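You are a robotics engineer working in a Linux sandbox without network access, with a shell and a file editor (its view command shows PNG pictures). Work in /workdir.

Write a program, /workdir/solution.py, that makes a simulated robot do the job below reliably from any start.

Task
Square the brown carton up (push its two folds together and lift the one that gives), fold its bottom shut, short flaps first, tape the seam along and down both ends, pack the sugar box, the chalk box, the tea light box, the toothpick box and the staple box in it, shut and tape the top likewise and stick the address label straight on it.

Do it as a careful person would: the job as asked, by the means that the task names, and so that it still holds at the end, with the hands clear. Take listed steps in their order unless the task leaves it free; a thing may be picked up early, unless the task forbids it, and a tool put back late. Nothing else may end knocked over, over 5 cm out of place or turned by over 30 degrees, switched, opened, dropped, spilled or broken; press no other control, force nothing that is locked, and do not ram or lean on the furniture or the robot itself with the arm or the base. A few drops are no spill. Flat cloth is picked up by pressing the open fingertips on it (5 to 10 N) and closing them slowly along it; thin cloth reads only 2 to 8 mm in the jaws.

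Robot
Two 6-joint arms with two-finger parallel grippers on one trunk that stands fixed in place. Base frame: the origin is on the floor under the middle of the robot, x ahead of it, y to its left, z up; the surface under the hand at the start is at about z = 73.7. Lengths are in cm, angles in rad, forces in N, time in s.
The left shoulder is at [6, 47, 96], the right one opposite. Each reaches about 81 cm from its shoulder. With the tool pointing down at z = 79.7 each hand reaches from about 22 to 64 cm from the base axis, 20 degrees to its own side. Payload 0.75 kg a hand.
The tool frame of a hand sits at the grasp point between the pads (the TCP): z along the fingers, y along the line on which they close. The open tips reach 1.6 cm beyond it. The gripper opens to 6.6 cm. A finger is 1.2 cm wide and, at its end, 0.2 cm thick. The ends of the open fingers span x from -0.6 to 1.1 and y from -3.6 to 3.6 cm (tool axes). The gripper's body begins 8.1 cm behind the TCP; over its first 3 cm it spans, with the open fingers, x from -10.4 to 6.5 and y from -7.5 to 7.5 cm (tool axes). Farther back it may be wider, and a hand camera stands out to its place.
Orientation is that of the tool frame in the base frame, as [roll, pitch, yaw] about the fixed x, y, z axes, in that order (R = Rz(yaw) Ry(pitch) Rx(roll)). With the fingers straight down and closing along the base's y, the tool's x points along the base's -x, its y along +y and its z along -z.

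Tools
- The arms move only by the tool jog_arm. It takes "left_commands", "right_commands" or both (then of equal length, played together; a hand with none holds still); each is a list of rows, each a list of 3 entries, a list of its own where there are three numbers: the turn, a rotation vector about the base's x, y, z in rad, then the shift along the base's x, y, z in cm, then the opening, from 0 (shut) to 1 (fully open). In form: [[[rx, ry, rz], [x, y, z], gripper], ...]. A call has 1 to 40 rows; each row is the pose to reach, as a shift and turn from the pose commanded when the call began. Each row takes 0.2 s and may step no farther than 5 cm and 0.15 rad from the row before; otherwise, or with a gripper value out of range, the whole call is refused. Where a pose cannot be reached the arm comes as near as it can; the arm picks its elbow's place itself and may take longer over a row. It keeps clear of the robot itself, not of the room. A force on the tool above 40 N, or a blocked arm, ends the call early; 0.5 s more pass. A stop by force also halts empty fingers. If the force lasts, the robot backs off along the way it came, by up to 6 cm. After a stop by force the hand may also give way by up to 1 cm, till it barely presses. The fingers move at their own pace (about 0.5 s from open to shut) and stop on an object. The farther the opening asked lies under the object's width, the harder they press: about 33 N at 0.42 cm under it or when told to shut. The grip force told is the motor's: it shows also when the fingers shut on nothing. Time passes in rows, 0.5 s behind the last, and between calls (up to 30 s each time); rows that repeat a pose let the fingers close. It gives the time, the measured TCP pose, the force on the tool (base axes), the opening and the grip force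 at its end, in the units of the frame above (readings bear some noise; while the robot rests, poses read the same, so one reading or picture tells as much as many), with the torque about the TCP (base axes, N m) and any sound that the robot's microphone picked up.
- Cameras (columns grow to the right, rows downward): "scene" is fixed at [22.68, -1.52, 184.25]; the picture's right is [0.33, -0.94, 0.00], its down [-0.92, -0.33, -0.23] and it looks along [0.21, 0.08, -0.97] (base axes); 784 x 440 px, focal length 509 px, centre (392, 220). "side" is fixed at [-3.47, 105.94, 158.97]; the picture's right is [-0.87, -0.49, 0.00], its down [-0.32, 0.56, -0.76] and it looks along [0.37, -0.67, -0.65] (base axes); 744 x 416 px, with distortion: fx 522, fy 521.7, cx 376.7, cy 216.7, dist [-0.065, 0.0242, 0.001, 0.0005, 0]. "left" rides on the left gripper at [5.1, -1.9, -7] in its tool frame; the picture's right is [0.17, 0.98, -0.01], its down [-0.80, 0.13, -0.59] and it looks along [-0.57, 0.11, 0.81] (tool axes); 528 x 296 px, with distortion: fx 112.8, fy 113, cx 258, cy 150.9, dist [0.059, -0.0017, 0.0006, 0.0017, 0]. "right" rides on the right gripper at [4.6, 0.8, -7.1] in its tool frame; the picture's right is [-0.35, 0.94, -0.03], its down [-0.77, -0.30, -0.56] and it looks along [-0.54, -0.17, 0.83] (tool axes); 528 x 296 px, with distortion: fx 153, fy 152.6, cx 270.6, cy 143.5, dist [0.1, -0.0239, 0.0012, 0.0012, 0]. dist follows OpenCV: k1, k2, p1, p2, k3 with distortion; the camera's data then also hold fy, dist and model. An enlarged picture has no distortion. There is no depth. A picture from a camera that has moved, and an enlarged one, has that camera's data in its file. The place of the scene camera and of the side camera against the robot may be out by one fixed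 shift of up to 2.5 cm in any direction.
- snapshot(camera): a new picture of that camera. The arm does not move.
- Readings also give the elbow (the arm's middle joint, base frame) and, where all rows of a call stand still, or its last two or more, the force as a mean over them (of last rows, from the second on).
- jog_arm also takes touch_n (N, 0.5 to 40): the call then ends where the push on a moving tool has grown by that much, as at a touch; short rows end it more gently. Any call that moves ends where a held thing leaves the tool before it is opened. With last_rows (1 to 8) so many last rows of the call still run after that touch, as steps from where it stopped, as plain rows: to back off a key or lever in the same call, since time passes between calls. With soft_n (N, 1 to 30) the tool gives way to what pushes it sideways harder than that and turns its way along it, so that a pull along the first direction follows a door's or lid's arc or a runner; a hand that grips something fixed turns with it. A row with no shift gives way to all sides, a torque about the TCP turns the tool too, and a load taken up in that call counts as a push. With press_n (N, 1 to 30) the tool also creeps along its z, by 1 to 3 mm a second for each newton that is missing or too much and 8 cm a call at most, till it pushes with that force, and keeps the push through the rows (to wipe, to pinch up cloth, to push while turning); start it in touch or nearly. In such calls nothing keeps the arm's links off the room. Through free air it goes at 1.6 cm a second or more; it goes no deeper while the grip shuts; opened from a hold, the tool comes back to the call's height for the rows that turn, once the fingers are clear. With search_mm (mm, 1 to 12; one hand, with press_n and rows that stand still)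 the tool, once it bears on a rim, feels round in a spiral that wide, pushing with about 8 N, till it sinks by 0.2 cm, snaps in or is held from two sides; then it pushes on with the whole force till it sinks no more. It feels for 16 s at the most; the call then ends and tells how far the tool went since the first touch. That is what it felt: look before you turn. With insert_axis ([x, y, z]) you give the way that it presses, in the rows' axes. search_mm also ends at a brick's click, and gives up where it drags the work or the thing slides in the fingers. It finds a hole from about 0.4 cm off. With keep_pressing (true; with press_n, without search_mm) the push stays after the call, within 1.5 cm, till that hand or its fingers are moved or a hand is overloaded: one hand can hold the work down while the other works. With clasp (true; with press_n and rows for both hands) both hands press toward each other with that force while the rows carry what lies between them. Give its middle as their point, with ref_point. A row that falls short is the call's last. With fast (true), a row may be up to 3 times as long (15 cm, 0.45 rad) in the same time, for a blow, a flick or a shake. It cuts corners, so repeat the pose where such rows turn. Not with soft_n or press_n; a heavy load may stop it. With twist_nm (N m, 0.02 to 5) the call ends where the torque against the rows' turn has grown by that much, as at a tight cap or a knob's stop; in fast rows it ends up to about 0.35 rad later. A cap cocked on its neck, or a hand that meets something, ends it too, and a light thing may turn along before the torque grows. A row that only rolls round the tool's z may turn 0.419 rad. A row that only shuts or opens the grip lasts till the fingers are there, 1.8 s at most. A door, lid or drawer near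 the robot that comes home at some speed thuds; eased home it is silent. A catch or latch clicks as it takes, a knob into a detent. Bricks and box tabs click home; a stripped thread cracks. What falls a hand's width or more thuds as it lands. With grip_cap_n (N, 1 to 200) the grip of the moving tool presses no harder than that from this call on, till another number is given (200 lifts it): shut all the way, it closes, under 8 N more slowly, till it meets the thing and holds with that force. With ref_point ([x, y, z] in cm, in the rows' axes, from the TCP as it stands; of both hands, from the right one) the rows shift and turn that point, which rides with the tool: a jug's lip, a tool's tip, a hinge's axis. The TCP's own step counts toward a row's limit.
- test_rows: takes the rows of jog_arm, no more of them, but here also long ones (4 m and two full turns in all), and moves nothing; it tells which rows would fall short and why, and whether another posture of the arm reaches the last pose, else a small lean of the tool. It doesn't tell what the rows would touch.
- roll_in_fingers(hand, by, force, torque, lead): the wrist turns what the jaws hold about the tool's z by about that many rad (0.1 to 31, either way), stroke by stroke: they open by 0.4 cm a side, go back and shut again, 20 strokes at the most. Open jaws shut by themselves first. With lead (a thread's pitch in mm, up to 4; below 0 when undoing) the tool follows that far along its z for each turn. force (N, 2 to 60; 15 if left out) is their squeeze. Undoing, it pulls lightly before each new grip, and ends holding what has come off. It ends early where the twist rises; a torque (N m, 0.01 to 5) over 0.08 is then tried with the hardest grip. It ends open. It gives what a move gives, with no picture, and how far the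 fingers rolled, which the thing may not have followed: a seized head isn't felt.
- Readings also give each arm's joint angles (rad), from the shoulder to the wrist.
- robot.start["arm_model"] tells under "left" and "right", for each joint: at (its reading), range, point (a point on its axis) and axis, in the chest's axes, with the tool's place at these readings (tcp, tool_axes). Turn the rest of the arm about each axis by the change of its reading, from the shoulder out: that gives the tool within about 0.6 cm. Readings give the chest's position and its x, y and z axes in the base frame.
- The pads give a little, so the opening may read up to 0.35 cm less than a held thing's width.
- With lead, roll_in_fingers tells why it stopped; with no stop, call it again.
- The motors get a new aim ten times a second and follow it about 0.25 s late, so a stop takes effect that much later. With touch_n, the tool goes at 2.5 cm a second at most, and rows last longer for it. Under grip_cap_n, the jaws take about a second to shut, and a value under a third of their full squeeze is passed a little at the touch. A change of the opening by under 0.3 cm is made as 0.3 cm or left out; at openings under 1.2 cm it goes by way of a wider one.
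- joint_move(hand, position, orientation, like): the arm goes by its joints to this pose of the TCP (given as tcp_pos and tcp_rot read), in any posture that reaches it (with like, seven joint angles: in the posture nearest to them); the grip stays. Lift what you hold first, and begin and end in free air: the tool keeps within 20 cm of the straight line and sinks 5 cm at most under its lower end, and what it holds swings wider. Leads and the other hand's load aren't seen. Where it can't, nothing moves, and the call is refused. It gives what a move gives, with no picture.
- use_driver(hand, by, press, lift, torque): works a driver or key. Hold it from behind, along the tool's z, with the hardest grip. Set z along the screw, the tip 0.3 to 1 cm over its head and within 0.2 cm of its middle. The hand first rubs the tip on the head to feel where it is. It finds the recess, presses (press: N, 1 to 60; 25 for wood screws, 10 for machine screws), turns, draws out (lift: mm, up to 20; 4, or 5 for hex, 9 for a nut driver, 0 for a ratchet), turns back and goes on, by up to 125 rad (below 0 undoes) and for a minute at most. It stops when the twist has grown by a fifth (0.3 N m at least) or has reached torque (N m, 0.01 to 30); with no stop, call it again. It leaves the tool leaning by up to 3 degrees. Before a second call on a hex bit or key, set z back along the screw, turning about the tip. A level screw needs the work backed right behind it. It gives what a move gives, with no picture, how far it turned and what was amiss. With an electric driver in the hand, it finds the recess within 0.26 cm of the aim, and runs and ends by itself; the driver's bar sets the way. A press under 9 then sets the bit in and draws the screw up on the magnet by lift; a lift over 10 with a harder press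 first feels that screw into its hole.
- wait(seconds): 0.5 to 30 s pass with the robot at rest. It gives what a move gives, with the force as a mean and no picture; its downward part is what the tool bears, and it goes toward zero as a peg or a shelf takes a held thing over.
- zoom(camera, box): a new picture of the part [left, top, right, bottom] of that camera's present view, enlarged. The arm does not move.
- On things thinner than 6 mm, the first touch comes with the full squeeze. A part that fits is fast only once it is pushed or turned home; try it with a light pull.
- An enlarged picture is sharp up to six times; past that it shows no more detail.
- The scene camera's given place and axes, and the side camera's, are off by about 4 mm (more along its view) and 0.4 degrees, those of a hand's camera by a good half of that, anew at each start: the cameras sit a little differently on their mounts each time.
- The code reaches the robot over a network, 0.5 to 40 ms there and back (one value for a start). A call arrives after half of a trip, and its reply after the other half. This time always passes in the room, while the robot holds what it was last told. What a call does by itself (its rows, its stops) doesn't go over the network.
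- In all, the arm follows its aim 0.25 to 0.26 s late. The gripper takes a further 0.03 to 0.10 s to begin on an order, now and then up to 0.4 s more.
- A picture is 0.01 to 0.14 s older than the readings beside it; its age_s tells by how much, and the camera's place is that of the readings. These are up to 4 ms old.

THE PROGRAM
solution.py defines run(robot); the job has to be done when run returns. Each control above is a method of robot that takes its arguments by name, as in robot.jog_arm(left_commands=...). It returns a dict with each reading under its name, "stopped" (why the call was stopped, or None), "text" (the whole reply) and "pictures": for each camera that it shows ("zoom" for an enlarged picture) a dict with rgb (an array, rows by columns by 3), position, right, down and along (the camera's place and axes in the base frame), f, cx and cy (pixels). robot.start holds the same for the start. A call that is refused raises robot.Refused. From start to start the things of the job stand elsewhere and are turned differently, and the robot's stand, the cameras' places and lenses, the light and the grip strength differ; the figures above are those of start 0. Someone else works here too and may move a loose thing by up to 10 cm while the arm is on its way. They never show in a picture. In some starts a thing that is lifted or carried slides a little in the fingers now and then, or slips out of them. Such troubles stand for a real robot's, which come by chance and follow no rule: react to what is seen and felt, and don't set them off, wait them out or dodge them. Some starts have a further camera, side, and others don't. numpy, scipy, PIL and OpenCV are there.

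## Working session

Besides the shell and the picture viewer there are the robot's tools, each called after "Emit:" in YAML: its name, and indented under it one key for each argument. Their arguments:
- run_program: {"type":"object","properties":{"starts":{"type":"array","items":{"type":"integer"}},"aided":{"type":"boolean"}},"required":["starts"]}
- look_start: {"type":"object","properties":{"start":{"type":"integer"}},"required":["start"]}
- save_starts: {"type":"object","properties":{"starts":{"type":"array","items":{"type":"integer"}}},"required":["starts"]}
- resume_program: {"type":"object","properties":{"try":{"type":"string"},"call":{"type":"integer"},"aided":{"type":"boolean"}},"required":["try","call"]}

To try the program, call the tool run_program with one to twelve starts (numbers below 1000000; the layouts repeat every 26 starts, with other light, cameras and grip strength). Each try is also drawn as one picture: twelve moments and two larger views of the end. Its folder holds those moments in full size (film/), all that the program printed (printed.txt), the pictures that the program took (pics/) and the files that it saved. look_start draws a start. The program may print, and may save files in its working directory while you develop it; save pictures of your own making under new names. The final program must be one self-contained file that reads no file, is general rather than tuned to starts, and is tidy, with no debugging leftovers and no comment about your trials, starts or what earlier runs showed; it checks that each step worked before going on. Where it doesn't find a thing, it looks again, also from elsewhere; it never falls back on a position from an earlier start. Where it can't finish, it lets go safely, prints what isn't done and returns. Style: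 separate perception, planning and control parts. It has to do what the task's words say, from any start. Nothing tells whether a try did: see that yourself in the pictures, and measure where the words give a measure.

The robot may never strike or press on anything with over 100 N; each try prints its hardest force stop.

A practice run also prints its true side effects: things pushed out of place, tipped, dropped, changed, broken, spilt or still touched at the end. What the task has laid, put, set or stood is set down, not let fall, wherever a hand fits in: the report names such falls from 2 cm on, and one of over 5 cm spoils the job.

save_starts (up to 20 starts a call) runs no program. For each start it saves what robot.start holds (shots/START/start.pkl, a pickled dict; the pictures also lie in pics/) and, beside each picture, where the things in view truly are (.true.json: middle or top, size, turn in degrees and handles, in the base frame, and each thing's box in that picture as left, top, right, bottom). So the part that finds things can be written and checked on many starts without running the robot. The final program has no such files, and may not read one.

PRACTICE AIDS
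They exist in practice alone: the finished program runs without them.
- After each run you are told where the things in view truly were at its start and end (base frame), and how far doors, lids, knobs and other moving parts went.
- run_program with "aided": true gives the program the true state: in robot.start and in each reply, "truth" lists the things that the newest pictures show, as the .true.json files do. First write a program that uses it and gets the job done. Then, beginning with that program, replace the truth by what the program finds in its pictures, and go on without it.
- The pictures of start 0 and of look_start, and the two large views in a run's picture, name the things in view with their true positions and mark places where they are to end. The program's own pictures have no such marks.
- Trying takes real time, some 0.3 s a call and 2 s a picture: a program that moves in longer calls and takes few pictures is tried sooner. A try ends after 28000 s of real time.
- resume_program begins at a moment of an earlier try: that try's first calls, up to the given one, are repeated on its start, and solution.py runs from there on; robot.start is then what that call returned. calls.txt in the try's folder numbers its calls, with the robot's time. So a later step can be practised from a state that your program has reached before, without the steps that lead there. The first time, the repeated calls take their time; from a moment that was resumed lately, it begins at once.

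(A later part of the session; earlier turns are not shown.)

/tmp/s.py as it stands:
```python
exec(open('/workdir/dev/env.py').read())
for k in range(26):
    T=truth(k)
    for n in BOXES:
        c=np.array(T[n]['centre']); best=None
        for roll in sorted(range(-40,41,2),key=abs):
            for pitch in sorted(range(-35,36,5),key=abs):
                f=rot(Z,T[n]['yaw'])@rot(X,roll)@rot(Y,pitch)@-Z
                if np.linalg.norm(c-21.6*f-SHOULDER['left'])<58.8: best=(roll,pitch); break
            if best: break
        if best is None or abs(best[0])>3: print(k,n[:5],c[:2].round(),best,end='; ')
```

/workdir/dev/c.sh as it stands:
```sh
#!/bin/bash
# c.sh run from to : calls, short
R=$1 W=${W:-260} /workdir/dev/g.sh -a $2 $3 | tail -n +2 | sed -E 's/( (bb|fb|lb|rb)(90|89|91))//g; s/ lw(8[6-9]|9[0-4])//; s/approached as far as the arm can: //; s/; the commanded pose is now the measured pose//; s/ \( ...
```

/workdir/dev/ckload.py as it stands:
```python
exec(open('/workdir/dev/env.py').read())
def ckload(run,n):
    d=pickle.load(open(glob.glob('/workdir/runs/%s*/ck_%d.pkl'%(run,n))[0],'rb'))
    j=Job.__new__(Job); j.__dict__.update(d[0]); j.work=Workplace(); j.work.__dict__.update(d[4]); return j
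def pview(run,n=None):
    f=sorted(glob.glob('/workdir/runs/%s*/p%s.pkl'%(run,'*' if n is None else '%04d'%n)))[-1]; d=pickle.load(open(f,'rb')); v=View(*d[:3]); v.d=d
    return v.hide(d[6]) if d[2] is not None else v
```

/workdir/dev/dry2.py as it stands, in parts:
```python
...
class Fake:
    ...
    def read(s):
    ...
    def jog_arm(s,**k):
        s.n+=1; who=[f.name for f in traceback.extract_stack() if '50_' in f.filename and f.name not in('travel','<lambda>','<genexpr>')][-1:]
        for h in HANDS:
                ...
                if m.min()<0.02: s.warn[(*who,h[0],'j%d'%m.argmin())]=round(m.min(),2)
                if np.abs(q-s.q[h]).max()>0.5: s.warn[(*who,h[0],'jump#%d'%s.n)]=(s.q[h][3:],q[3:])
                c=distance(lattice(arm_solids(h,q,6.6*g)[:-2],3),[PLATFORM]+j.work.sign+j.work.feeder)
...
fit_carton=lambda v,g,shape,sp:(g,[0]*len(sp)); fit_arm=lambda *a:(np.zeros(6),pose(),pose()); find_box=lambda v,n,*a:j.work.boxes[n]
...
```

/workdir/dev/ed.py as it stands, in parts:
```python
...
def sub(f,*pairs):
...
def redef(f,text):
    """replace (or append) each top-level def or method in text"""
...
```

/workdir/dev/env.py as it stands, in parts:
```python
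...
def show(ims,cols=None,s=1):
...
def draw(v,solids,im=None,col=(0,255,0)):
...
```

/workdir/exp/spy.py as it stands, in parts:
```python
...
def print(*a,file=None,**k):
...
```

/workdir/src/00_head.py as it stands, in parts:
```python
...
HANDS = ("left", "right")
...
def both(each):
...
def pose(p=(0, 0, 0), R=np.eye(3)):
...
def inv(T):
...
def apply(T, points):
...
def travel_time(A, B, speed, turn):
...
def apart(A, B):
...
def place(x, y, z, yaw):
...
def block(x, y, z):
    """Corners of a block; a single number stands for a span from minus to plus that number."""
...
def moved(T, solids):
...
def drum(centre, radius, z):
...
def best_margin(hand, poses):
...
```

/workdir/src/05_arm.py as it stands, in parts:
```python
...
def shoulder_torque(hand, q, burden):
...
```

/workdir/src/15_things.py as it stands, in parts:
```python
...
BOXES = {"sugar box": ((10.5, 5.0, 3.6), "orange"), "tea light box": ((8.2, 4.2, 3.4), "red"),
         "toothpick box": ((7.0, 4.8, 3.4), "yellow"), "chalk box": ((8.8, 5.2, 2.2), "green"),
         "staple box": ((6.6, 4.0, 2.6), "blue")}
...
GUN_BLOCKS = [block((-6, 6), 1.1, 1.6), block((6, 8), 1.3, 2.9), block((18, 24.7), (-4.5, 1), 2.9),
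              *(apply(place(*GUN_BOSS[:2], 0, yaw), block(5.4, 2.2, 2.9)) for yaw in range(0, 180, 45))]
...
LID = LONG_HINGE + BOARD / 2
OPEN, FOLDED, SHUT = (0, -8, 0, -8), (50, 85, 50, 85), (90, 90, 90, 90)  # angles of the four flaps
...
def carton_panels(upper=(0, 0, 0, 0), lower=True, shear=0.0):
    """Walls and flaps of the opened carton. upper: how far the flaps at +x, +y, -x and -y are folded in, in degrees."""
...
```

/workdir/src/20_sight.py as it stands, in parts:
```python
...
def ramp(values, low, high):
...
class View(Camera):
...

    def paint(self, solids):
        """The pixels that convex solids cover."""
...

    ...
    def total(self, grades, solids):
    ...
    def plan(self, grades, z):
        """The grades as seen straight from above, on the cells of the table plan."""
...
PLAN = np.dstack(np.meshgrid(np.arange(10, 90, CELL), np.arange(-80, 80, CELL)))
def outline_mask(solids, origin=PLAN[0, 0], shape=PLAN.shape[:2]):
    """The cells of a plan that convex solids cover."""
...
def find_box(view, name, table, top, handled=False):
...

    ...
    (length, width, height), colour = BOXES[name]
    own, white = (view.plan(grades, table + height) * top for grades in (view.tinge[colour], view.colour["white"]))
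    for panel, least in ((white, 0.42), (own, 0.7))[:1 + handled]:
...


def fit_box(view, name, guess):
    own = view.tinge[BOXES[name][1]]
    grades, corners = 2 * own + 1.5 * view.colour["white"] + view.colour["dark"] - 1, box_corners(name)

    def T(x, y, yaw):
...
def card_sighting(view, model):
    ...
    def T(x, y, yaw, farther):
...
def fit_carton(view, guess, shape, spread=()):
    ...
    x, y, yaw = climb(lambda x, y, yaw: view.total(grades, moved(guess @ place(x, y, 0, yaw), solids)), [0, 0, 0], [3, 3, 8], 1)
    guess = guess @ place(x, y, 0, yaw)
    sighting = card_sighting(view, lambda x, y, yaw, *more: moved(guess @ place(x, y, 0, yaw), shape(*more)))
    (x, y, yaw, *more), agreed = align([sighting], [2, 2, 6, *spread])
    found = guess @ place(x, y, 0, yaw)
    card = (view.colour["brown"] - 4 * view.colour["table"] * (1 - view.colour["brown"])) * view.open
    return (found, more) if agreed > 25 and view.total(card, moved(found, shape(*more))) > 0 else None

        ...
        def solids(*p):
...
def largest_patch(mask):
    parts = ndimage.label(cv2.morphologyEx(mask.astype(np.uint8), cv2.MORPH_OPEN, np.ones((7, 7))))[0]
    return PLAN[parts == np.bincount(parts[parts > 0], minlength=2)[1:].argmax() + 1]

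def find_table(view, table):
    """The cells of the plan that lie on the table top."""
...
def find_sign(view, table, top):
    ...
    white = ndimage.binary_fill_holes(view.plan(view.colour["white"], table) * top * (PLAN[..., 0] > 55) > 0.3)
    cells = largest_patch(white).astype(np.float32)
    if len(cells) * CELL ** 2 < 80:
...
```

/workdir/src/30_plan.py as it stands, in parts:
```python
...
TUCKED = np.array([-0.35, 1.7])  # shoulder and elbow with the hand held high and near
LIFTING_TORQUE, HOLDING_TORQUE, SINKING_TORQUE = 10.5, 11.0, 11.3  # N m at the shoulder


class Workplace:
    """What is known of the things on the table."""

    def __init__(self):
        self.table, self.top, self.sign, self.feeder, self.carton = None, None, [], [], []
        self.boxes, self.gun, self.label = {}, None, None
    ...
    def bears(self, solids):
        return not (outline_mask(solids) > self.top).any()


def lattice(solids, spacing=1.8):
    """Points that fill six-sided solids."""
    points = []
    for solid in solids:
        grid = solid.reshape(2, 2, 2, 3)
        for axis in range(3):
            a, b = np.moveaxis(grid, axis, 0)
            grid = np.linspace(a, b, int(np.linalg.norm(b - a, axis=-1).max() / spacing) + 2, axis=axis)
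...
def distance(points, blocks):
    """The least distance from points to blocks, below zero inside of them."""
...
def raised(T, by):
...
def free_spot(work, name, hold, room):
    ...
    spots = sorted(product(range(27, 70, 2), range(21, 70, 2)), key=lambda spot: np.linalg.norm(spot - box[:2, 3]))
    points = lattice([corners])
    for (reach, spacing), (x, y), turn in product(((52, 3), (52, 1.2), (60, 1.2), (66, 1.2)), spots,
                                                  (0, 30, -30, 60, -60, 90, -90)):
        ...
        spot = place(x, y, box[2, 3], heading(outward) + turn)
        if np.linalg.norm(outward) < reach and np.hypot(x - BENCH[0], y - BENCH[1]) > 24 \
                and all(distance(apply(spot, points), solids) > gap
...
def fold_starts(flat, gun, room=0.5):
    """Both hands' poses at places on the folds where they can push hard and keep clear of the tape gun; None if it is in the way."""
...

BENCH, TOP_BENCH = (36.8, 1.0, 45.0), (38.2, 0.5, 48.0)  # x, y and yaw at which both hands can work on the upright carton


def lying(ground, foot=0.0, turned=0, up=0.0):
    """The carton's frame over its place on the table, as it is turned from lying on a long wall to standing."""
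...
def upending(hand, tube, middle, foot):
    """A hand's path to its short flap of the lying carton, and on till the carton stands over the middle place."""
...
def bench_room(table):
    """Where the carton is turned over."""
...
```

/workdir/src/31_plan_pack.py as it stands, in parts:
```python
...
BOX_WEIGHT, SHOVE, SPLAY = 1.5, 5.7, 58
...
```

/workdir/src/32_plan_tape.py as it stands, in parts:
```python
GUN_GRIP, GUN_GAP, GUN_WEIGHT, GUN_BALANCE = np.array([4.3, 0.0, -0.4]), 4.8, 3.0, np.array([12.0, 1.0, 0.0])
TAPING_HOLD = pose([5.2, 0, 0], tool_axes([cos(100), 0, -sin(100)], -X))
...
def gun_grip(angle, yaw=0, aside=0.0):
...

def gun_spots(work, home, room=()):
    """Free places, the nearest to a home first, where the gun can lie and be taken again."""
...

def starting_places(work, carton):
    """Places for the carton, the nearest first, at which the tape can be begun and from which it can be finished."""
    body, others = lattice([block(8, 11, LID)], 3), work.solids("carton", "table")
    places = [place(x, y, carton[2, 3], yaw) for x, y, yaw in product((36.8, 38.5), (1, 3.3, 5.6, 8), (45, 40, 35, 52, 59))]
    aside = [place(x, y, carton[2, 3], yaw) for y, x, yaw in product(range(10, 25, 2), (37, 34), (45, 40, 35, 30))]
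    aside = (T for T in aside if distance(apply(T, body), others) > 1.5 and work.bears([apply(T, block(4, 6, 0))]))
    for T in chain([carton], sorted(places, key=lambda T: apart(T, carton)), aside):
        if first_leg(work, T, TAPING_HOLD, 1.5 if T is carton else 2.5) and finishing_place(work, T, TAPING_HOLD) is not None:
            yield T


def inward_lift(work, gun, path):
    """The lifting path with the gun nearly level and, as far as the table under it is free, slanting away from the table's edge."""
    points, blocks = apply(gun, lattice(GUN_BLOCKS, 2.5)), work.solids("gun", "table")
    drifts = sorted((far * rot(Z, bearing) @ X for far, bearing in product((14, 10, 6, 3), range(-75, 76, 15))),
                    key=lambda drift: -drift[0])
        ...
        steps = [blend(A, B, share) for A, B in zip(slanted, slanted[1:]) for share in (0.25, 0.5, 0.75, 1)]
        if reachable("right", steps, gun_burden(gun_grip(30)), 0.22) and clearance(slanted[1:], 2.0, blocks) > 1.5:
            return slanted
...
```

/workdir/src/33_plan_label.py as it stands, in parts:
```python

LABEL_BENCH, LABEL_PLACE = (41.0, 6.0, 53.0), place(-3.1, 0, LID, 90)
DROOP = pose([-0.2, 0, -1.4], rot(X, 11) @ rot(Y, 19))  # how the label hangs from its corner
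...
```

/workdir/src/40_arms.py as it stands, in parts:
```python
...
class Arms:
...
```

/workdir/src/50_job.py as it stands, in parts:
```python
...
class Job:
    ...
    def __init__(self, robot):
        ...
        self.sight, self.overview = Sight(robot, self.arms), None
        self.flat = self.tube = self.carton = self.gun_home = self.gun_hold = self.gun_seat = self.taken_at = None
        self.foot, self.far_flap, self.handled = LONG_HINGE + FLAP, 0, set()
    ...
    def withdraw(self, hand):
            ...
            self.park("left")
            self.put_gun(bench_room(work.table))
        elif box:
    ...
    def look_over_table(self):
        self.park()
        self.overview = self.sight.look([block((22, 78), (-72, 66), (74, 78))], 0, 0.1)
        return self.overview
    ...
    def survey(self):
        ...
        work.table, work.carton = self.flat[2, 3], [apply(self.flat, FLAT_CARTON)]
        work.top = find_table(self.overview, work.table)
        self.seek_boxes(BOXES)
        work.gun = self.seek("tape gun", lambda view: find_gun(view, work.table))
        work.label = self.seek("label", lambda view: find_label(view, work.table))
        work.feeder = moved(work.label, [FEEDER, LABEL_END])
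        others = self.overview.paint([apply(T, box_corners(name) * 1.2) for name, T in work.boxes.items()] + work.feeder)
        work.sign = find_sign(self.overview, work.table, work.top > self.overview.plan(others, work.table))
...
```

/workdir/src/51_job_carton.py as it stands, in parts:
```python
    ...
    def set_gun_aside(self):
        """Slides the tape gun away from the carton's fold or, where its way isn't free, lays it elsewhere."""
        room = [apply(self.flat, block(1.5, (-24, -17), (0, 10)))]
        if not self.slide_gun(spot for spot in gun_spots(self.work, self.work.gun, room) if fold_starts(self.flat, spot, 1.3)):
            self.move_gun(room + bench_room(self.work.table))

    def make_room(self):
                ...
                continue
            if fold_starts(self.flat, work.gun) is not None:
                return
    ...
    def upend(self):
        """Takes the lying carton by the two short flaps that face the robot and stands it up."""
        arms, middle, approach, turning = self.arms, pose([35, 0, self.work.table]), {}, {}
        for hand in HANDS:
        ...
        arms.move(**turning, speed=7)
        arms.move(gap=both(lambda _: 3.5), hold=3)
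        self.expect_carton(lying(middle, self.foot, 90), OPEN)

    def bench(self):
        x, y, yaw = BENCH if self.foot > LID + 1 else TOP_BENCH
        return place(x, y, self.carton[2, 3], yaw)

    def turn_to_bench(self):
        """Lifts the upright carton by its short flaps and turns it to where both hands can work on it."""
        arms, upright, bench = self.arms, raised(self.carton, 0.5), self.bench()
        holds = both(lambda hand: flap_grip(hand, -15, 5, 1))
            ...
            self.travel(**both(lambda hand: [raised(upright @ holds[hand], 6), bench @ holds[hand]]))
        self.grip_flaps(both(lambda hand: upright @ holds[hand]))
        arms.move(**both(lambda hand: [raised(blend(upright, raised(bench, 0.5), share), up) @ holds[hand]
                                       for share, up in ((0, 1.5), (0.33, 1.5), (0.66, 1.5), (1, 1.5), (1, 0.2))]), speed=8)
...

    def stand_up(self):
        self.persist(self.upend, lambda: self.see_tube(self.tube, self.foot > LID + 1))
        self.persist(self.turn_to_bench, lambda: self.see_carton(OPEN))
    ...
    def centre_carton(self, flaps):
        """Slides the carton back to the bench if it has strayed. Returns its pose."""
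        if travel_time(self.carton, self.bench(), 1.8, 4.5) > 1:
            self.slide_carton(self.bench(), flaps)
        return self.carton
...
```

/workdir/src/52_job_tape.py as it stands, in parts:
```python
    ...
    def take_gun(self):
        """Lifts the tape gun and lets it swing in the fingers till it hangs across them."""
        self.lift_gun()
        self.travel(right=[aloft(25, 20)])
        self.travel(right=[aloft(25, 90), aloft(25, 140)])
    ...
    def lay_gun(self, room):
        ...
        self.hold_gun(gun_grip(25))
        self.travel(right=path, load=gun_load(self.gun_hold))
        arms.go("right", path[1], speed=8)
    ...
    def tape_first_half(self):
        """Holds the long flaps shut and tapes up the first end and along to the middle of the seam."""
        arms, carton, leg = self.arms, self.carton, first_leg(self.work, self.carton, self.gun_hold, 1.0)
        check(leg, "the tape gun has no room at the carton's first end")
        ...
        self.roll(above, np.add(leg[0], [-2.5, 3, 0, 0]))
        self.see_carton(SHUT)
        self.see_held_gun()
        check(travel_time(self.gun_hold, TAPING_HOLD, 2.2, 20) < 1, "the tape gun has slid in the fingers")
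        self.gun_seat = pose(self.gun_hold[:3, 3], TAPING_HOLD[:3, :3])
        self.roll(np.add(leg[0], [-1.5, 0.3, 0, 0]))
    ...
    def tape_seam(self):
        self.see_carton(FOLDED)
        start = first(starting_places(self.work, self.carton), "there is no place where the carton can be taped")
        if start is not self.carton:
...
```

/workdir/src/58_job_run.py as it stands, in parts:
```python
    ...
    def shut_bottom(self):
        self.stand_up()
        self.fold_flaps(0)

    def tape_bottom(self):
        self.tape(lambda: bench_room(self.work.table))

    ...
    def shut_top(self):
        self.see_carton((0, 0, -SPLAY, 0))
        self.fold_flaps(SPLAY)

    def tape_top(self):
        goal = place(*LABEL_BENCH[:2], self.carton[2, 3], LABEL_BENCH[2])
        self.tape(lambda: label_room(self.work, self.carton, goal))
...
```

```bash
cd /workdir && cat src/31_plan_pack.py src/54_job_pack.py; python3 - <<'E'
s=open('/workdir/dev/dry2.py').read()
s=s.replace("                if np.abs(q-s.q[h])","                tq=shoulder_torque(h,q,j.arms.burden[h])\n                if tq>10.7: s.warn[(*who,h[0],'tq')]=max(round(tq,1),s.warn.get((*who,h[0],'tq'),0))\n                if q[2]<0.42: s.warn[(*who,h[0],'elbow')]=min(round(q[2],2),s.warn.get((*who,h[0],'elbow'),9))\n                if np.abs(q-s.q[h])")
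s=s.replace("if '50_' in f.filename","if '/5' in f.filename")
open('/workdir/dev/dry2.py','w').write(s)
E
cat >> dev/dry_more.py <<'E'
def benchtest(j,dx,dy,dyaw=0):
    global BENCH,TOP_BENCH
    B,TB=BENCH,TOP_BENCH; BENCH,TOP_BENCH=tuple(np.add(B,[dx,dy,dyaw])),tuple(np.add(TB,[max(0,dx-1.4),dy,dyaw])); r=j.arms.robot; r.warn={}; w=j.work; w.gun=None; w.boxes={}; out=[]
    def t(name,f):
        try: f()
        except (Halt,AssertionError) as e: out.append('%s FAIL %s'%(name,str(e)[:50]))
        j.park()
    for foot,splay in ((12.65,0),(LID+.2,SPLAY)):
        j.foot=foot; j.expect_carton(place(35+dx+min(dx,1.8),dy,w.table+foot,0),OPEN); t('turn',j.turn_to_bench); j.expect_carton(j.bench(),OPEN)
        if splay: t('splay',j.splay_near_flap)
        j.far_flap=0; t('short',lambda:j.fold_short_flaps(splay)); t('long',lambda:j.fold_long_flaps(splay))
    BENCH,TOP_BENCH=B,TB; print(dx,dy,dyaw,*out,*['%s=%s'%('/'.join(a),b) for a,b in r.warn.items() if 'jump' not in a[-1]]); r.warn={}
E
(python3 dev/dry2.py '[benchtest(j,dx,0) for dx in (0,2,3,4,5,6)]' 0 > /tmp/d1.txt 2>&1 & python3 dev/dry2.py '[benchtest(j,*a) for a in ((4,2),(4,-2),(5,0,-8),(5,0,8),(6,0,-15),(6,2,-8))]' 0 > /tmp/d2.txt 2>&1; wait); cat /tmp/d1.txt /tmp/d2.txt | cut -c1-420
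```

```text
# Where each box is set in the carton (x, y, height of its underside), and how far off its middle it is held.
# The first two are then pushed to the ends and the others are stacked between them, clear of the short flaps' sweep.
PACKING = {"toothpick box": (-0.7, 2.0, -4.3, 0), "tea light box": (-0.7, -2.0, -4.3, 0), "sugar box": (-0.7, 0, -4.4, 0),
           "chalk box": (-0.4, 0, -0.8, 0), "staple box": (1.6, 0, 1.4, 1.5)}
BOX_WEIGHT, SHOVE, SPLAY = 1.5, 5.7, 58


def splaying(angle, up=0.0):
    """The shut right hand on the inside of the near long flap."""
    return at(apply(pose([-HALF_WIDTH, -1.5, LONG_HINGE + up], rot(Y, angle)), 5.6 * Z), tool_axes(-Z, -Y))


def steadying(up=0.0):
    """The left hand holding the far long flap from above."""
    return pose([HALF_WIDTH, 2, LONG_HINGE + up], rot(Y, 4)) @ at([BOARD / 2, 0, 5.0], tool_axes([0, -cos(70), -sin(70)], -Y))


def packed(name):
    """A box's pose in the carton as it is let go."""
    x, y, underside, _ = PACKING[name]
    return place(x, y, underside + BOXES[name][0][2] / 2, 180)


def way_in(tool):
    """The left hand's path from over the open flaps down to a pose in the carton."""
    x, R = tool[0, 3], tool[:3, :3]
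    return [pose([x - 0.7, 1.5, 18.5], rot(X, -14) @ R), pose([x - 0.7, 0, 7.5], R), raised(tool, 2), tool]


def shoving(side):
    """The left hand's path down beside a box in the carton's middle and, with the fingers opened there, toward that end."""
    return [at([-0.7, side * y, z], tool_axes(-Z, -X))
            for y, z in ((1.8, 0.8), (-1.9, 0.8), (-1.9, -2.9), (0, -2.9), (1.5, -2.9), (0, -2))]


def lifted(tool):
    """The left hand straight over a pose, as high as the carton's flaps if it can."""
    return next((raised(tool, up) for up in (18, 14, 10, 5) if reachable("left", [tool, raised(tool, up)])), tool)


def tipping(work, name, hold):
    """The left hand's path with a box that stands on a long side: down on a free spot, to a grip at its top, over and away."""
    (length, width, height), box, others = BOXES[name][0], work.boxes[name], work.solids(name, "table")
    shifts = sorted(product(range(-15, 16, 5), repeat=2), key=np.linalg.norm)
    for shift, yaw, side in product(shifts, range(0, 360, 30), (1, -1)):
        spot, edge, grip = place(*box[:2, 3] + shift, work.table, yaw), pose(side * height / 2 * Y), at((width - 1.6) * Z, DOWN)
        over = [spot @ edge @ pose(0.3 * Z, rot(X, -side * angle)) @ inv(edge) @ grip for angle in (26, 52)]
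        away = pose(4.5 * side * spot[:3, 1] + 1.5 * Z) @ over[-1]
        path, bed = [raised(spot, height / 2) @ hold, spot @ grip, *over, away,
                     raised(away, 6)], [apply(spot, block(length / 2 + 2, 9, (0, 3)))]
        if work.bears(bed) and distance(lattice(bed), others) > 1 and reachable("left", path, margin=0.2) \
                and clearance(path, 5.0, others) > 1:
            return path
    raise Halt(f"there is no room to lay the {name} flat")

    # Packing

    def pack_box(self, name, hold):
        """Sets the held box in its place in the carton."""
        arms, work = self.arms, self.work
        path, side = [self.carton @ T for T in way_in(packed(name) @ hold)], np.sign(PACKING[name][1])
        del work.boxes[name]
        arms.burden["left"] = (BOX_WEIGHT, TIP)
        arms.go("left", lifted(arms.aim["left"]), speed=10)
        self.travel(left=path, load=[apply(inv(hold), box_corners(name))])
        self.check_box(name)
        arms.go("left", path[1], speed=8)
        arms.settle("left")
        arms.go("left", path[2:], speed=5)
        self.check_box(name)
        arms.burden["left"] = (0.0, TIP)
        arms.go("left", gap=min(FULL_OPENING, BOXES[name][0][1] + 1.4), hold=2)
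        if side:
            shove = [self.carton @ T for T in shoving(side)]
            arms.go("left", shove[0], speed=6)
            arms.go("left", shove[1], gap=0, hold=3, grip_cap_n=200)
            arms.go("left", shove[2:4], speed=4)
            for gap in (2.2, 4.4, FULL_OPENING):
                arms.go("left", gap=gap)
            arms.go("left", shove[4:], speed=3)
        arms.go("left", path[1::-1] if side else path[2::-1], speed=8, grip_cap_n=200)
        self.look_over_table()
        box = self.carton @ pose(side * SHOVE * Y) @ packed(name)
        check(any(box_showing(view, name, box) > 0.12 for view in self.views()), f"the {name} does not show in the carton")

    def fetch_box(self, name, waiting):
        """Finds the carton and the waiting boxes, makes one lie flat where it can be taken from straight above, and packs it."""
        work, limits = self.work, {"pitches": (0,), "along": PACKING[name][3]}
        for _ in range(5):
            self.look_over_table()
            self.see_carton((0, 0, -SPLAY, 0))
            self.seek_boxes(waiting)
            if next(box_grasps(work, name, **limits), None) is None:
                self.set_box_aside(name, work.carton)
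                continue
            hold = self.take_box(name, **limits)
            if self.arms.opening("left") > BOXES[name][0][1] - 0.5:
                return self.pack_box(name, hold)
            self.lay_flat(name, hold)
        raise Halt(f"the {name} cannot be taken from above")

    def pack(self):
        for index, name in enumerate(PACKING):
            self.persist(lambda: self.fetch_box(name, list(PACKING)[index:]), tries=5)
0 0 0
2 0 0
3 0 0 short FAIL the right hand cannot reach [45. -4. 94.]
4 0 0 short FAIL the right hand cannot reach [46. -4. 94.]
5 0 0 short FAIL the right hand cannot reach [47. -4. 94.] r/elbow=0.41
6 0 0 short FAIL the right hand cannot reach [48. -4. 94.] long FAIL the right hand cannot reach [42.  1. 91.] short FAIL the right hand cannot reach [48. -4. 87.] r/elbow=0.41
0 546 calls 1963s
4 2 0 short FAIL the right hand cannot reach [46. -2. 94.] long FAIL the right hand cannot reach [40.  3. 91.] short FAIL the right hand cannot reach [46. -2. 87.] r/elbow=0.41
4 -2 0
5 0 -8 short FAIL the right hand cannot reach [46. -4. 94.] l/j3=-0.03
5 0 8 short FAIL the right hand cannot reach [48. -3. 94.] long FAIL the right hand cannot reach [41.  1. 91.] short FAIL the right hand cannot reach [48. -3. 87.] r/elbow=0.39
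6 0 -15 l/j3=0.01
6 2 -8 short FAIL the right hand cannot reach [47. -2. 94.] long FAIL the right hand cannot reach [42.  3. 91.] splay FAIL the right hand cannot reach [34. -7. 85.] short FAIL the right hand cannot reach [47. -3. 87.] r/elbow=0.41 l/j3=-0.07
0 455 calls 1619s
```

```bash
cd /workdir && sed -i "s/out.append('%s FAIL %s'%(name,str(e)\[:50\]))/out.append('%s:%s'%(name,str(e)[4:5]+str(e)[-5:]))/" dev/dry_more.py; (python3 dev/dry2.py '[benchtest(j,dx,dy,0) for dx in (5,6,7,8,9) for dy in (-2,-4,-6,-8)]' 0 > /tmp/d1.txt 2>&1 & python3 dev/dry2.py '[benchtest(j,dx,dy,-6) for dx in (5,6,7,8,9) for dy in (0,-2,-4,-6)]' 0 > /tmp/d2.txt 2>&1; wait); cat /tmp/d1.txt /tmp/d2.txt | cut -c1-120; grep -n "who=" dev/dry2.py | cut -c1-200; sed -n 1,11p dev/env.py | cut -c1-200
```

```text
5 -2 0 short:r 94.]
5 -4 0
5 -6 0
5 -8 0
6 -2 0 short:r 94.]
6 -4 0
6 -6 0
6 -8 0
7 -2 0 short:r 94.] short:r 87.] r/elbow=0.41
7 -4 0 short:r 94.]
7 -6 0
7 -8 0 l/elbow=0.41
8 -2 0 short:r 94.] long:r 91.] short:r 87.] r/elbow=0.41
8 -4 0 short:r 94.] r/elbow=0.41
8 -6 0
8 -8 0 turn:l 97.]
9 -2 0 turn:r 97.] short:r 94.] long:r 91.] short:r 87.]
9 -4 0 short:r 94.] short:r 87.] r/elbow=0.41
9 -6 0 short:r 94.] r/elbow=0.41
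9 -8 0 turn:l 97.] short:l 94.] l/elbow=0.4
0 1869 calls 6765s
5 0 -6 short:r 94.] l/j3=-0.02
5 -2 -6 l/j3=-0.02
5 -4 -6 l/j3=-0.03
5 -6 -6 l/j3=0.02
6 0 -6 short:r 94.] long:r 91.] r/elbow=0.42 l/j3=0.0
6 -2 -6 l/j3=-0.01
6 -4 -6 l/j3=-0.02
6 -6 -6 l/j3=-0.04
7 0 -6 short:r 94.] long:r 91.] short:r 87.] r/elbow=0.41 l/j3=-0.04
7 -2 -6 short:r 94.] l/j3=0.01
7 -4 -6 l/j3=-0.01
7 -6 -6 l/j3=-0.03
8 0 -6 short:r 94.] long:r 91.] short:r 87.] r/elbow=0.41 l/j3=-0.0
8 -2 -6 short:r 94.] long:r 91.] r/elbow=0.41 l/j3=-0.04
8 -4 -6 short:r 94.] l/j3=0.0
8 -6 -6 l/j3=-0.02
9 0 -6 short:r 94.] long:r 91.] splay:r 85.] short:r 87.] r/elbow=0.41 l/j3=-0.04
9 -2 -6 short:r 94.] long:r 91.] short:r 87.] r/elbow=0.41 l/j3=-0.01
9 -4 -6 short:r 94.] l/j3=-0.04
9 -6 -6 l/j3=-0.01
0 1775 calls 6436s
15:        s.n+=1; who=[f.name for f in traceback.extract_stack() if '/5' in f.filename and f.name not in('travel','<lambda>','<genexpr>')][-1:]
import os,sys,glob,pickle,json
sys.path.insert(0,'/workdir/dev'); import geo
from layouts import truth
from PIL import Image
for f in sorted(glob.glob('/workdir/src/[0-4]*.py')): exec(compile(open(f).read(),f,'exec'))
exec(compile(''.join(open(f).read() for f in sorted(glob.glob('/workdir/src/[5-9]*.py'))),'50_job','exec'))
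np.set_printoptions(precision=2,suppress=True,linewidth=200)
G=globals()
def Hrel(rel,al=3): return inv(pose([al,0,0.3],tool_axes([cos(rel),0,-sin(rel)],-X)))
def loadpic(f):
    p=json.load(open(f[:-4]+'.json')); p['rgb']=np.array(Image.open(f).convert('RGB')); return p
```

```bash
cd /workdir && sed -i "s/if '\/5' in f.filename/if '50_' in f.filename/" dev/dry2.py; dev/c.sh 138_start41 376 385 | cut -c1-200; dev/c.sh 138_start41 450 457 | cut -c1-200; cat > /tmp/a.py <<'E'
exec(open('/workdir/dev/ckload.py').read())
j=ckload('138_start49',148); w=j.work
for tube,foot in ((j.tube,12.65),(pose([43.6,0,w.table]),5.45)):
  for x,y in ((35,0),(37,0),(38,0),(39,0),(40,0),(41,0),(42,0)):
    r=[]
    for h in HANDS:
        try: a,t=upending(h,tube,pose([x,y,w.table]),foot); r.append(round(best_margin(h,a+t),2))
        except Halt: r.append(None)
    print(x,y,r,end='; ')
  print()
_a=align
def align(*a): r=_a(*a); print('align',r); return r
ims=[]
for n,g in ((383,(46,-8,50)),(457,(44,-6,50))):
    v=pview('138_start41',n); t=v.d[3]['brown carton inside']; T=place(*t['top'][:2],86.4,t['yaw']+90); print(T[:3,3])
    f=fit_carton(v,T,lambda shear,*more:carton_panels(np.add(SHUT,more),True,shear),[4]+[25]*4); print(f is not None)
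    ims.append((draw(v,moved(T,carton_panels(SHUT)))*(0.5+0.5*v.open[...,None])).astype('u1'))
show(ims)
E
python3 /tmp/a.py
```

```text
#376 l [27.2 16.8 104.6] e [-.2 0 .2] F [0 -1 -4] o 6.6 | C[32.5 2.2 86.4] -49 91
#377 l [24.9 19.6 101.8] e [0 .1 .2] F [-1 3 -2] o 6.6 | C[32.5 2.2 86.4] -49 91
#378 l [27.6 16.8 99.7] e [-.2 .2 .1] F [-2 2 -1] o 6.6 | C[32.5 2.2 86.4] -49 91
#379 l [29.7 14.8 87.7] e [-.2 .2 .1] F [-3 3 0] o 6.6 | ft-6 C[32.6 2.1 86.4] -49 91
#380 l [44.7 -.4 88] e [.1 .1 .4] F [-5 5 0] o 6.6 r [56 -7.1 113] e [.1 -.2 -.3] F [-6 -3 -3] o 2.2 | C[48.8 -13.6 86.4] -37 91
#381 l [43.3 .7 87.7] e [-.1 .2 .1] F [5 -7 -1] o 6.6 | bt-35 C[48.8 -13.6 86.4] -37 91
#382 l [42.2 1.5 99.8] e [-.1 .1 .2] F [1 -1 -3] o .0 | C[48.8 -13.6 86.4] -37 91
 fit#383 None | C[48.8 -13.6 86.4] -37 91
 fit#385 None | bt-35 C[48.8 -13.6 86.4] -37 91
Trying again: the carton does not stand as it should.
#450 l [26.8 11 104.1] e [-.2 .1 -.3] F [1 -1 -2] o 6.6 | C[32.8 -3.8 86.4] -47 91
#451 l [24.5 13.6 101.7] e [0 .1 .1] F [-1 4 -1] o 6.6 | C[32.8 -3.8 86.4] -47 91
#452 l [27.3 10.8 99.8] e [-.1 0 .2] F [-2 3 -1] o 6.6 | C[32.8 -3.8 86.4] -47 91
#453 l [29.5 8.8 87.8] e [-.1 .1 .2] F [-1 4 0] o 6.6 | ft-6 C[32.9 -3.8 86.4] -47 91
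#454 l [35.9 2.3 87.9] e [0 0 .3] F [-3 5 0] o 6.6 r [46.9 -5 113.8] e [0 -.2 -.1] F [-1 -2 -4] o 2.2 | ft-6 C[39.8 -10.8 86.4] -39 91
#455 l [34.7 3.5 87.6] e [-.1 .2 0] F [3 -6 -1] o 6.6 | ft-6 C[39.8 -10.9 86.4] -39 91
#456 l [33.6 4.4 99.7] e [-.1 .2 .1] F [1 -1 -2] o .0 | C[39.8 -10.9 86.4] -39 91
 fit#457 None | C[39.8 -10.9 86.4] -39 91
 fit#459 None | C[39.8 -10.9 86.4] -39 91
FAIL [('steps', 2657), ('tape_bottom', 2453), ('tape', 2313), ('persist', 1622), ('tape_seam', 2306), ('tape_second_half', 2279), ('push_carton', 1993)] <run_path>.Halt: the carton does not stand as i
35 0 [np.float64(0.19), np.float64(0.19)]; 37 0 [np.float64(0.1), np.float64(0.1)]; 38 0 [None, None]; 39 0 [None, None]; 40 0 [None, None]; 41 0 [None, None]; 42 0 [None, None]; 
35 0 [np.float64(0.38), np.float64(0.38)]; 37 0 [np.float64(0.3), np.float64(0.3)]; 38 0 [np.float64(0.26), np.float64(0.26)]; 39 0 [np.float64(0.2), np.float64(0.2)]; 40 0 [np.float64(0.07), np.float64(0.07)]; 41 0 [None, None]; 42 0 [None, None]; 
[53.5 -7.4 86.4]
align (array([ 0.1 ,  0.53,  0.59, -0.04,  0.  ,  0.  ,  0.  ,  0.  ]), np.float64(14.5))
False
[44.7 -4.8 86.4]
align (array([-0.11,  0.09,  0.47, -2.46,  0.  ,  0.  ,  0.  ,  0.  ]), np.float64(18.5))
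False
```

View /workdir/view/a.png

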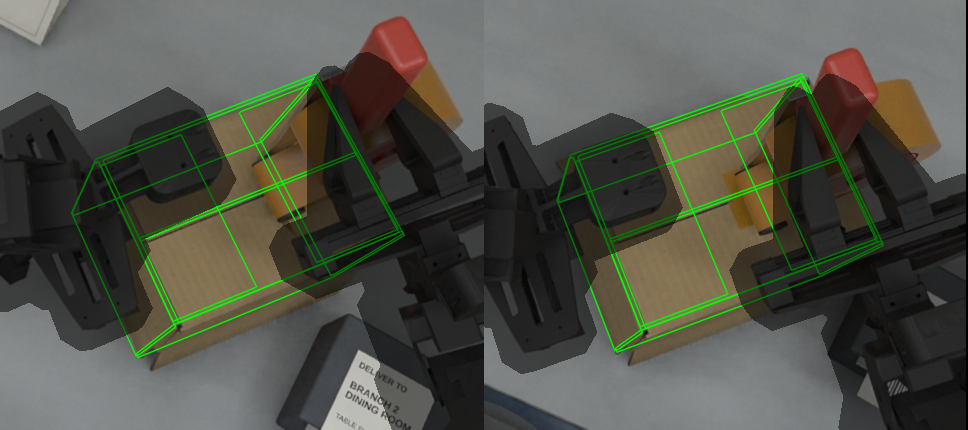

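```bash
cd /workdir && python3 - <<'E'
exec(open('/workdir/dev/ed.py').read())
sub('30_plan',
('''        return not (outline_mask(solids) > self.top).any()
''','''        return not (outline_mask(solids) > self.top).any()

    def bench(self, name, height=0.0):
        """The carton's pose for a kind of work, as far inside the table's edge as need be and may be."""
        (x, y, yaw), way, room = BENCHES[name]
        edge = cv2.convexHull(PLAN[self.top > 0].astype(np.float32))
        spots = np.linspace((0, 0), way, 11) + (x, y)
        spot = next((spot for spot in spots if cv2.pointPolygonTest(edge, spot, True) > room), spots[-1])
        return place(*spot, self.table + height, yaw)
'''),
('''# N m at the shoulder
''','''# N m at the shoulder

# For each kind of work on the upright carton: the x, y and yaw at which both hands reach it best, how far it may be
# shifted from there, and the room that its middle should have to the table's edge.
BENCHES = {"upending": ((35, 0, 0), (2, 0), 4), "folding the bottom": ((36.8, 1, 45), (6.5, -6.5), 6),
           "packing": ((38.2, 0.5, 48), (3, 2.2), 6.5), "folding the top": ((38.1, -0.3, 48), (5, -5.2), 6),
           "labelling": ((41, 6, 53), (3, 0), 9)}
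'''),
('''BENCH, TOP_BENCH = (36.8, 1.0, 45.0), (38.2, 0.5, 48.0)  # x, y and yaw at which both hands can work on the upright carton


''',''),
("    points = lattice([corners])\n","    points, bench = lattice([corners]), work.bench(\"packing\")\n"),
("np.hypot(x - BENCH[0], y - BENCH[1]) > 24","apart(spot, bench) > 24"))
redef('30_plan','''def bench_room(work):
    """Where the carton is turned over and folded."""
    return [block((18, 55), (-17, 17), (work.table, work.table + 10)), *round_bench(work, 6)]


def round_bench(work, margin):
    """What the carton takes up where its bottom is folded, with a margin beside its walls."""
    return moved(work.bench("folding the bottom"), [block(8 + margin, 11, (0, 10)), block(8, 11 + margin, (0, 10))])
''')
sub('32_plan_tape',('''def gun_spots(''','''def crowds_bench(work, gun, spare=0.0):
    """Whether the lying gun, or the hand that takes it, would meet the carton at its bench."""
    return distance(apply(gun, lattice(GUN_BLOCKS, 2.5)), round_bench(work, 0)) < 2 + spare \\
        or distance(apply(gun, [GUN_GRIP]), round_bench(work, 0)) < 8.5 + spare


def gun_spots('''))
redef('32_plan_tape','''def starting_places(work, carton):
    """Places for the carton, the handiest first, at which the tape can be begun and from which it can be finished."""
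    def grid(ys, xs, yaws):
        return [place(x, y, carton[2, 3], yaw) for y, x, yaw in product(ys, xs, yaws)]

    def free(T):
        return distance(apply(T, body), work.solids("carton", "table")) > 1.5 and work.bears([drum(T[:2, 3], 4.5, (0,))])

    body = lattice([block(8, 11, LID)], 3)
    places = sorted(grid((1, 3.3, 5.6, 8), (36.8, 38.5), (45, 40, 35, 52, 59)), key=lambda T: apart(T, carton)) \\
        + grid(range(-5, 9, 2), (40.5, 42.5), (45, 40, 35, 52)) + grid(range(10, 25, 2), (37, 34), (45, 40, 35, 30))
    for T in chain([carton], filter(free, places)):
        if first_leg(work, T, TAPING_HOLD, 1.5 if T is carton else 2.5) and finishing_place(work, T, TAPING_HOLD) is not None:
            yield T
''')
sub('32_plan_tape',("gun_burden(gun_grip(30)), 0.22)","gun_burden(gun_grip(30)), 0.22, 10)"),
('''def crowds_bench(''','''def dangling_load(tool):
    """The points, in the tool's frame, of a gun that may have swung straight down from the fingers."""
    return [lattice([block(4, 4, (-20.5, 0))], 4) @ tool[:3, :3]]


def crowds_bench('''))
sub('33_plan_label',("LABEL_BENCH, LABEL_PLACE = (41.0, 6.0, 53.0), place(-3.1, 0, LID, 90)","LABEL_PLACE = place(-3.1, 0, LID, 90)"))
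sub('50_job',("bench_room(work.table)","bench_room(work)"),("self.flat = self.tube = self.carton =","self.flat = self.tube = self.carton = self.bench ="))
sub('51_job_carton',
('''        """Slides the tape gun away from the carton's fold or, where its way isn't free, lays it elsewhere."""
        room = [apply(self.flat, block(1.5, (-24, -17), (0, 10)))]
        if not self.slide_gun(spot for spot in gun_spots(self.work, self.work.gun, room) if fold_starts(self.flat, spot, 1.3)):
            self.move_gun(room + bench_room(self.work.table))
''','''        """Slides the tape gun away from the carton's fold and the bench or, where its way isn't free, lays it elsewhere."""
        work, room = self.work, [apply(self.flat, block(1.5, (-24, -17), (0, 10)))]
        if not self.slide_gun(spot for spot in gun_spots(work, work.gun, room)
                              if not crowds_bench(work, spot, 0.8) and fold_starts(self.flat, spot, 1.3)):
            self.move_gun(room + bench_room(work))
'''),
("            if fold_starts(self.flat, work.gun) is not None:","            if fold_starts(self.flat, work.gun) and not crowds_bench(work, work.gun):"),
("pose([35, 0, self.work.table])",'self.work.bench("upending")'),
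('''        arms.move(gap=both(lambda _: 3.5), hold=3)
        self.expect''','''        self.expect'''),
('''    def bench(self):
        x, y, yaw = BENCH if self.foot > LID + 1 else TOP_BENCH
        return place(x, y, self.carton[2, 3], yaw)

''',''),
("raised(self.carton, 0.5), self.bench()","raised(self.carton, 0.5), self.bench"),
('''        self.grip_flaps(both(lambda hand: upright @ holds[hand]))
''','''        for hand in HANDS:  # one at a time, since the carton may stand out over the table's edge
            arms.go(hand, gap=max(3.5, arms.gap[hand]), hold=3)
            self.grip_flaps({hand: upright @ holds[hand]})
'''),
('''    def stand_up(self):
''','''    def stand_up(self, purpose):
        self.bench = self.work.bench(purpose, self.foot)
'''),
("travel_time(self.carton, self.bench(), 1.8","travel_time(self.carton, self.bench, 1.8"),("slide_carton(self.bench(),","slide_carton(self.bench,"))
sub('58_job_run',('''        self.stand_up()
        self.fold''','''        self.stand_up("folding the bottom")
        self.fold'''),("self.stand_up()",'self.stand_up("packing")'),("bench_room(self.work.table)","bench_room(self.work)"),
('''        self.fold_flaps(SPLAY)''','''        self.bench = self.work.bench("folding the top", self.foot)
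        self.fold_flaps(SPLAY)'''),
("place(*LABEL_BENCH[:2], self.carton[2, 3], LABEL_BENCH[2])",'self.work.bench("labelling", self.foot)'))
sub('52_job_tape',('''        self.lift_gun()
        self.travel(right=[aloft(25, 20)])''','''        self.lift_gun()
        self.travel(right=[aloft(25, 20)], load=dangling_load(self.arms.aim["right"]))'''),
("load=gun_load(self.gun_hold))",'load=gun_load(self.gun_hold) + dangling_load(arms.aim["right"]))'),
('''        arms, carton, leg = self.arms''','''        self.see_carton(FOLDED)
        arms, carton, leg = self.arms'''),
('''        self.see_carton(SHUT)
        self.see_held_gun()
''','''        self.see_carton(SHUT)
        check(abs(apply(inv(self.carton), arms.tip("left"))[0]) < 2.8, "the fingers do not hold both long flaps")
        self.see_held_gun()
'''))
sub('20_sight',('''    guess = guess @ place(x, y, 0, yaw)
    sighting = card_sighting(view, lambda x, y, yaw, *more: moved(guess @ place(x, y, 0, yaw), shape(*more)))
    (x, y, yaw, *more), agreed = align([sighting], [2, 2, 6, *spread])
    found = guess @ place(x, y, 0, yaw)
''','''    rough = guess @ place(x, y, 0, yaw)
    sighting = card_sighting(view, lambda x, y, yaw, *more: moved(rough @ place(x, y, 0, yaw), shape(*more)))
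    (x, y, yaw, *more), agreed = align([sighting], [2, 2, 6, *spread])
    found = rough @ place(x, y, 0, yaw)
    enough = 12 if travel_time(found, guess, 1.5, 4) < 1 else 25
'''),("if agreed > 25 and view.total(card","if agreed > enough and view.total(card"),
('''(view.tinge[colour], view.colour["white"]))''','''(view.tinge[colour], view.panels(colour)))'''),
('''2 * own + 1.5 * view.colour["white"] + view.colour["dark"] - 1''','''2 * own + np.maximum(1.5 * view.panels(BOXES[name][1]), view.colour["dark"]) - 1'''),
('''    def paint(self, solids):''','''    def panels(self, colour):
        """Grades what is white, and also what is pale and ringed by a colour: a box's printed panel in the shade."""
        ringed = ndimage.binary_fill_holes(self.tinge[colour] > 0.5) * (1 - self.tinge[colour])
        return np.maximum(self.colour["white"], 0.8 * ringed * ramp(self.depth, 0.29, 0.19) * ramp(self.light, 0.7, 0.9))

    def paint(self, solids):'''))
E
grep -n "BENCH\b" src/* exp/spy.py dev/dry_more.py dev/dry2.py | cut -c1-120; ls dev; awk '/^def (find_label|find_gun|find_flat_carton|climb)/{p=1} /^def /&&!/^def (find_label|find_gun|find_flat_carton|climb)/{p=0} p' src/20_sight.py
```

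```text
dev/dry_more.py:6:    j.foot=foot; j.carton=place(*BENCH[:2],j.work.table+foot,45); j.work.carton=moved(j.carton,carton_
dev/dry_more.py:29:    global BENCH,TOP_BENCH
dev/dry_more.py:30:    B,TB=BENCH,TOP_BENCH; BENCH,TOP_BENCH=tuple(np.add(B,[dx,dy,dyaw])),tuple(np.add(TB,[max(0,dx-1.4
dev/dry_more.py:39:    BENCH,TOP_BENCH=B,TB; print(dx,dy,dyaw,*out,*['%s=%s'%('/'.join(a),b) for a,b in r.warn.items() i
all.sh
b.sh
c.sh
calls.py
ckload.py
dry.py
dry2.py
dry_more.py
ed.py
env.py
final.sh
fitf.py
fith.py
fitj.py
fitk.py
folds.py
g.sh
geo.py
grid.py
held.py
holds.py
l.sh
layouts.py
mont.py
ov.py
plan.py
push.py
ret.py
s.sh
short.py
stands.py
t.sh
top.py
v.py
w.py
work.py
wrap.py
x.sh
def climb(score, start, steps, rounds=2):
    """The numbers near the start that give the highest score."""
    best, steps = np.array(start, float), np.array(steps, float)
    for lap in range(rounds):
        simplex = np.vstack([np.zeros(len(best)), np.eye(len(best)) * (-0.5) ** lap])
        best = best + steps * optimize.minimize(lambda u: -score(*(best + u * steps)), simplex[0], method="Nelder-Mead",
                                                options={"initial_simplex": simplex, "xatol": 0.03, "fatol": np.inf}).x
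    return best


def find_flat_carton(view, table, depth=0.001):
    plan = view.plan(view.colour["brown"] * (1 - view.colour["amber"]) * ramp(view.light, 0.6, 0.8), table + 1)
    match, x, y, yaw = search([(plan, [FLAT_CARTON]), (1 - plan, rim(15, 20.5, 2))], range(-90, 90, 5))
    return fit_flat_carton(view, place(x, y, table, yaw), depth) if match > 0.7 else None


def find_gun(view, table):
    red, amber = (view.plan(view.colour[kind], table + 5) for kind in ("red", "amber"))
    match, x, y, yaw = search([(red, [GUN_HANDLE]), (red, [GUN_HUB]), (np.maximum(red, amber), [GUN_ROLL])], range(-180, 180, 6))
    return fit_lying_gun(view, place(x, y, table + GUN_HEIGHT, yaw)) if match > 0.6 else None


def find_label(view, table):
    white, dark = (view.plan(view.colour[kind], table + LABEL_HEIGHT) for kind in ("white", "dark"))
    beside = [block((-2, 7), (4.3 * s, 5.8 * s), 0) for s in (1, -1)] + [block((6.2, 7.3), 5, 0)]
    match, x, y, yaw = search([(white, [LABEL]), (dark, beside)], range(-84, 90, 6))
    return fit_label(view, place(x, y, table + LABEL_HEIGHT, yaw)) if match > 0.55 else None
```

```bash
cd /workdir && python3 - <<'E'
exec(open('/workdir/dev/ed.py').read())
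redef('20_sight','''def find_table(view, table, things):
    """The cells of the plan that lie on the table top, parts of which the things on it may cut off."""
    lit = (view.plan(view.colour["table"] * (view.light > 0.75), table) > 0.5) & (PLAN[..., 0] > 18)
    covered = cv2.dilate(view.plan(view.paint(things), table), np.ones((13, 13))) > 0
    return outline_mask([PLAN[largest_patch(lit | covered) > covered]])
''')
sub('20_sight',("    return PLAN[parts == np.bincount(parts[parts > 0], minlength=2)[1:].argmax() + 1]","    return parts == np.bincount(parts[parts > 0], minlength=2)[1:].argmax() + 1"),("largest_patch(white).astype","PLAN[largest_patch(white)].astype"))
sub('50_job',('''        work.top = find_table(self.overview, work.table)
        self.seek_boxes(BOXES)
''',''),('''        others = self.overview.paint(''','''        work.top = find_table(self.overview, work.table, work.solids("table", "platform", "sign", *BOXES))
        self.seek_boxes(BOXES)
        others = self.overview.paint('''),("block((22, 78), (-72, 66)","block((22, 86), (-72, 66)"))
s=open('dev/dry_more.py').read(); s=s[:s.index('def benchtest')].replace("place(*BENCH[:2],j.work.table+foot,45)","j.work.bench('folding the bottom',foot)"); open('dev/dry_more.py','w').write(s)
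E
cat > dev/all.sh <<'E'
#!/bin/bash
# all.sh 'code' [starts...]
cd /workdir; code="$1"; shift; ks="${@:-$(seq 0 25) 131 110 33 86 36 38 92 41 48 49}"
echo $ks | tr ' ' '\n' | xargs -P2 -I{} python3 dev/dry2.py "$code" {} > /tmp/d1.txt 2>&1
sed -E 's/ [0-9]+ calls [0-9]+s//; s/jump#[0-9]+=\(array[^)]*\), array[^)]*\)\)/jump/g; s/  +/ /g; s/S41,6,53 //' /tmp/d1.txt | cut -c1-250 | uniq
E
dev/all.sh 'whole(j)' 49 17 41 38 92 86
```

```text
P46,-9,45 S41,-3,48 P49,-10,48 S43,6,53 h3 17 lift_gun/r/tq=10.8 pack_box/l/tq=10.8
h3 P46,-8,45 S42,-4,48 P49,-11,48 S42,6,53 LIFT0 49 splay_near_flap/r/elbow=0.41 pack_box/l/tq=10.8 lift_gun/r/tq=10.8
P47,-9,45 S37,10,45 P55,-6,52 LIFT0 38 pack_box/l/tq=10.8 roll/r/tq=10.8 tape_second_half/r/tq=10.8
b6 P43,-5,50 S34,14,40 P56,-8,49 LIFT0 b6 41 push_folds/r/elbow=0.4 pack_box/l/tq=10.8 lift_gun/r/tq=10.7 roll/r/tq=10.9 push_carton/l/jump tape_second_half/r/tq=10.8
LIFT1 h7 P46,-8,45 P49,-10,48 LIFT0 h4 92 overbend/r/elbow=0.41 park/r/elbow=0.41 upend/r/jump pack_box/l/tq=10.8 lift_gun/r/tq=10.9
P46,-8,45 P49,-10,48 h21 86 pack_box/l/tq=10.8
```

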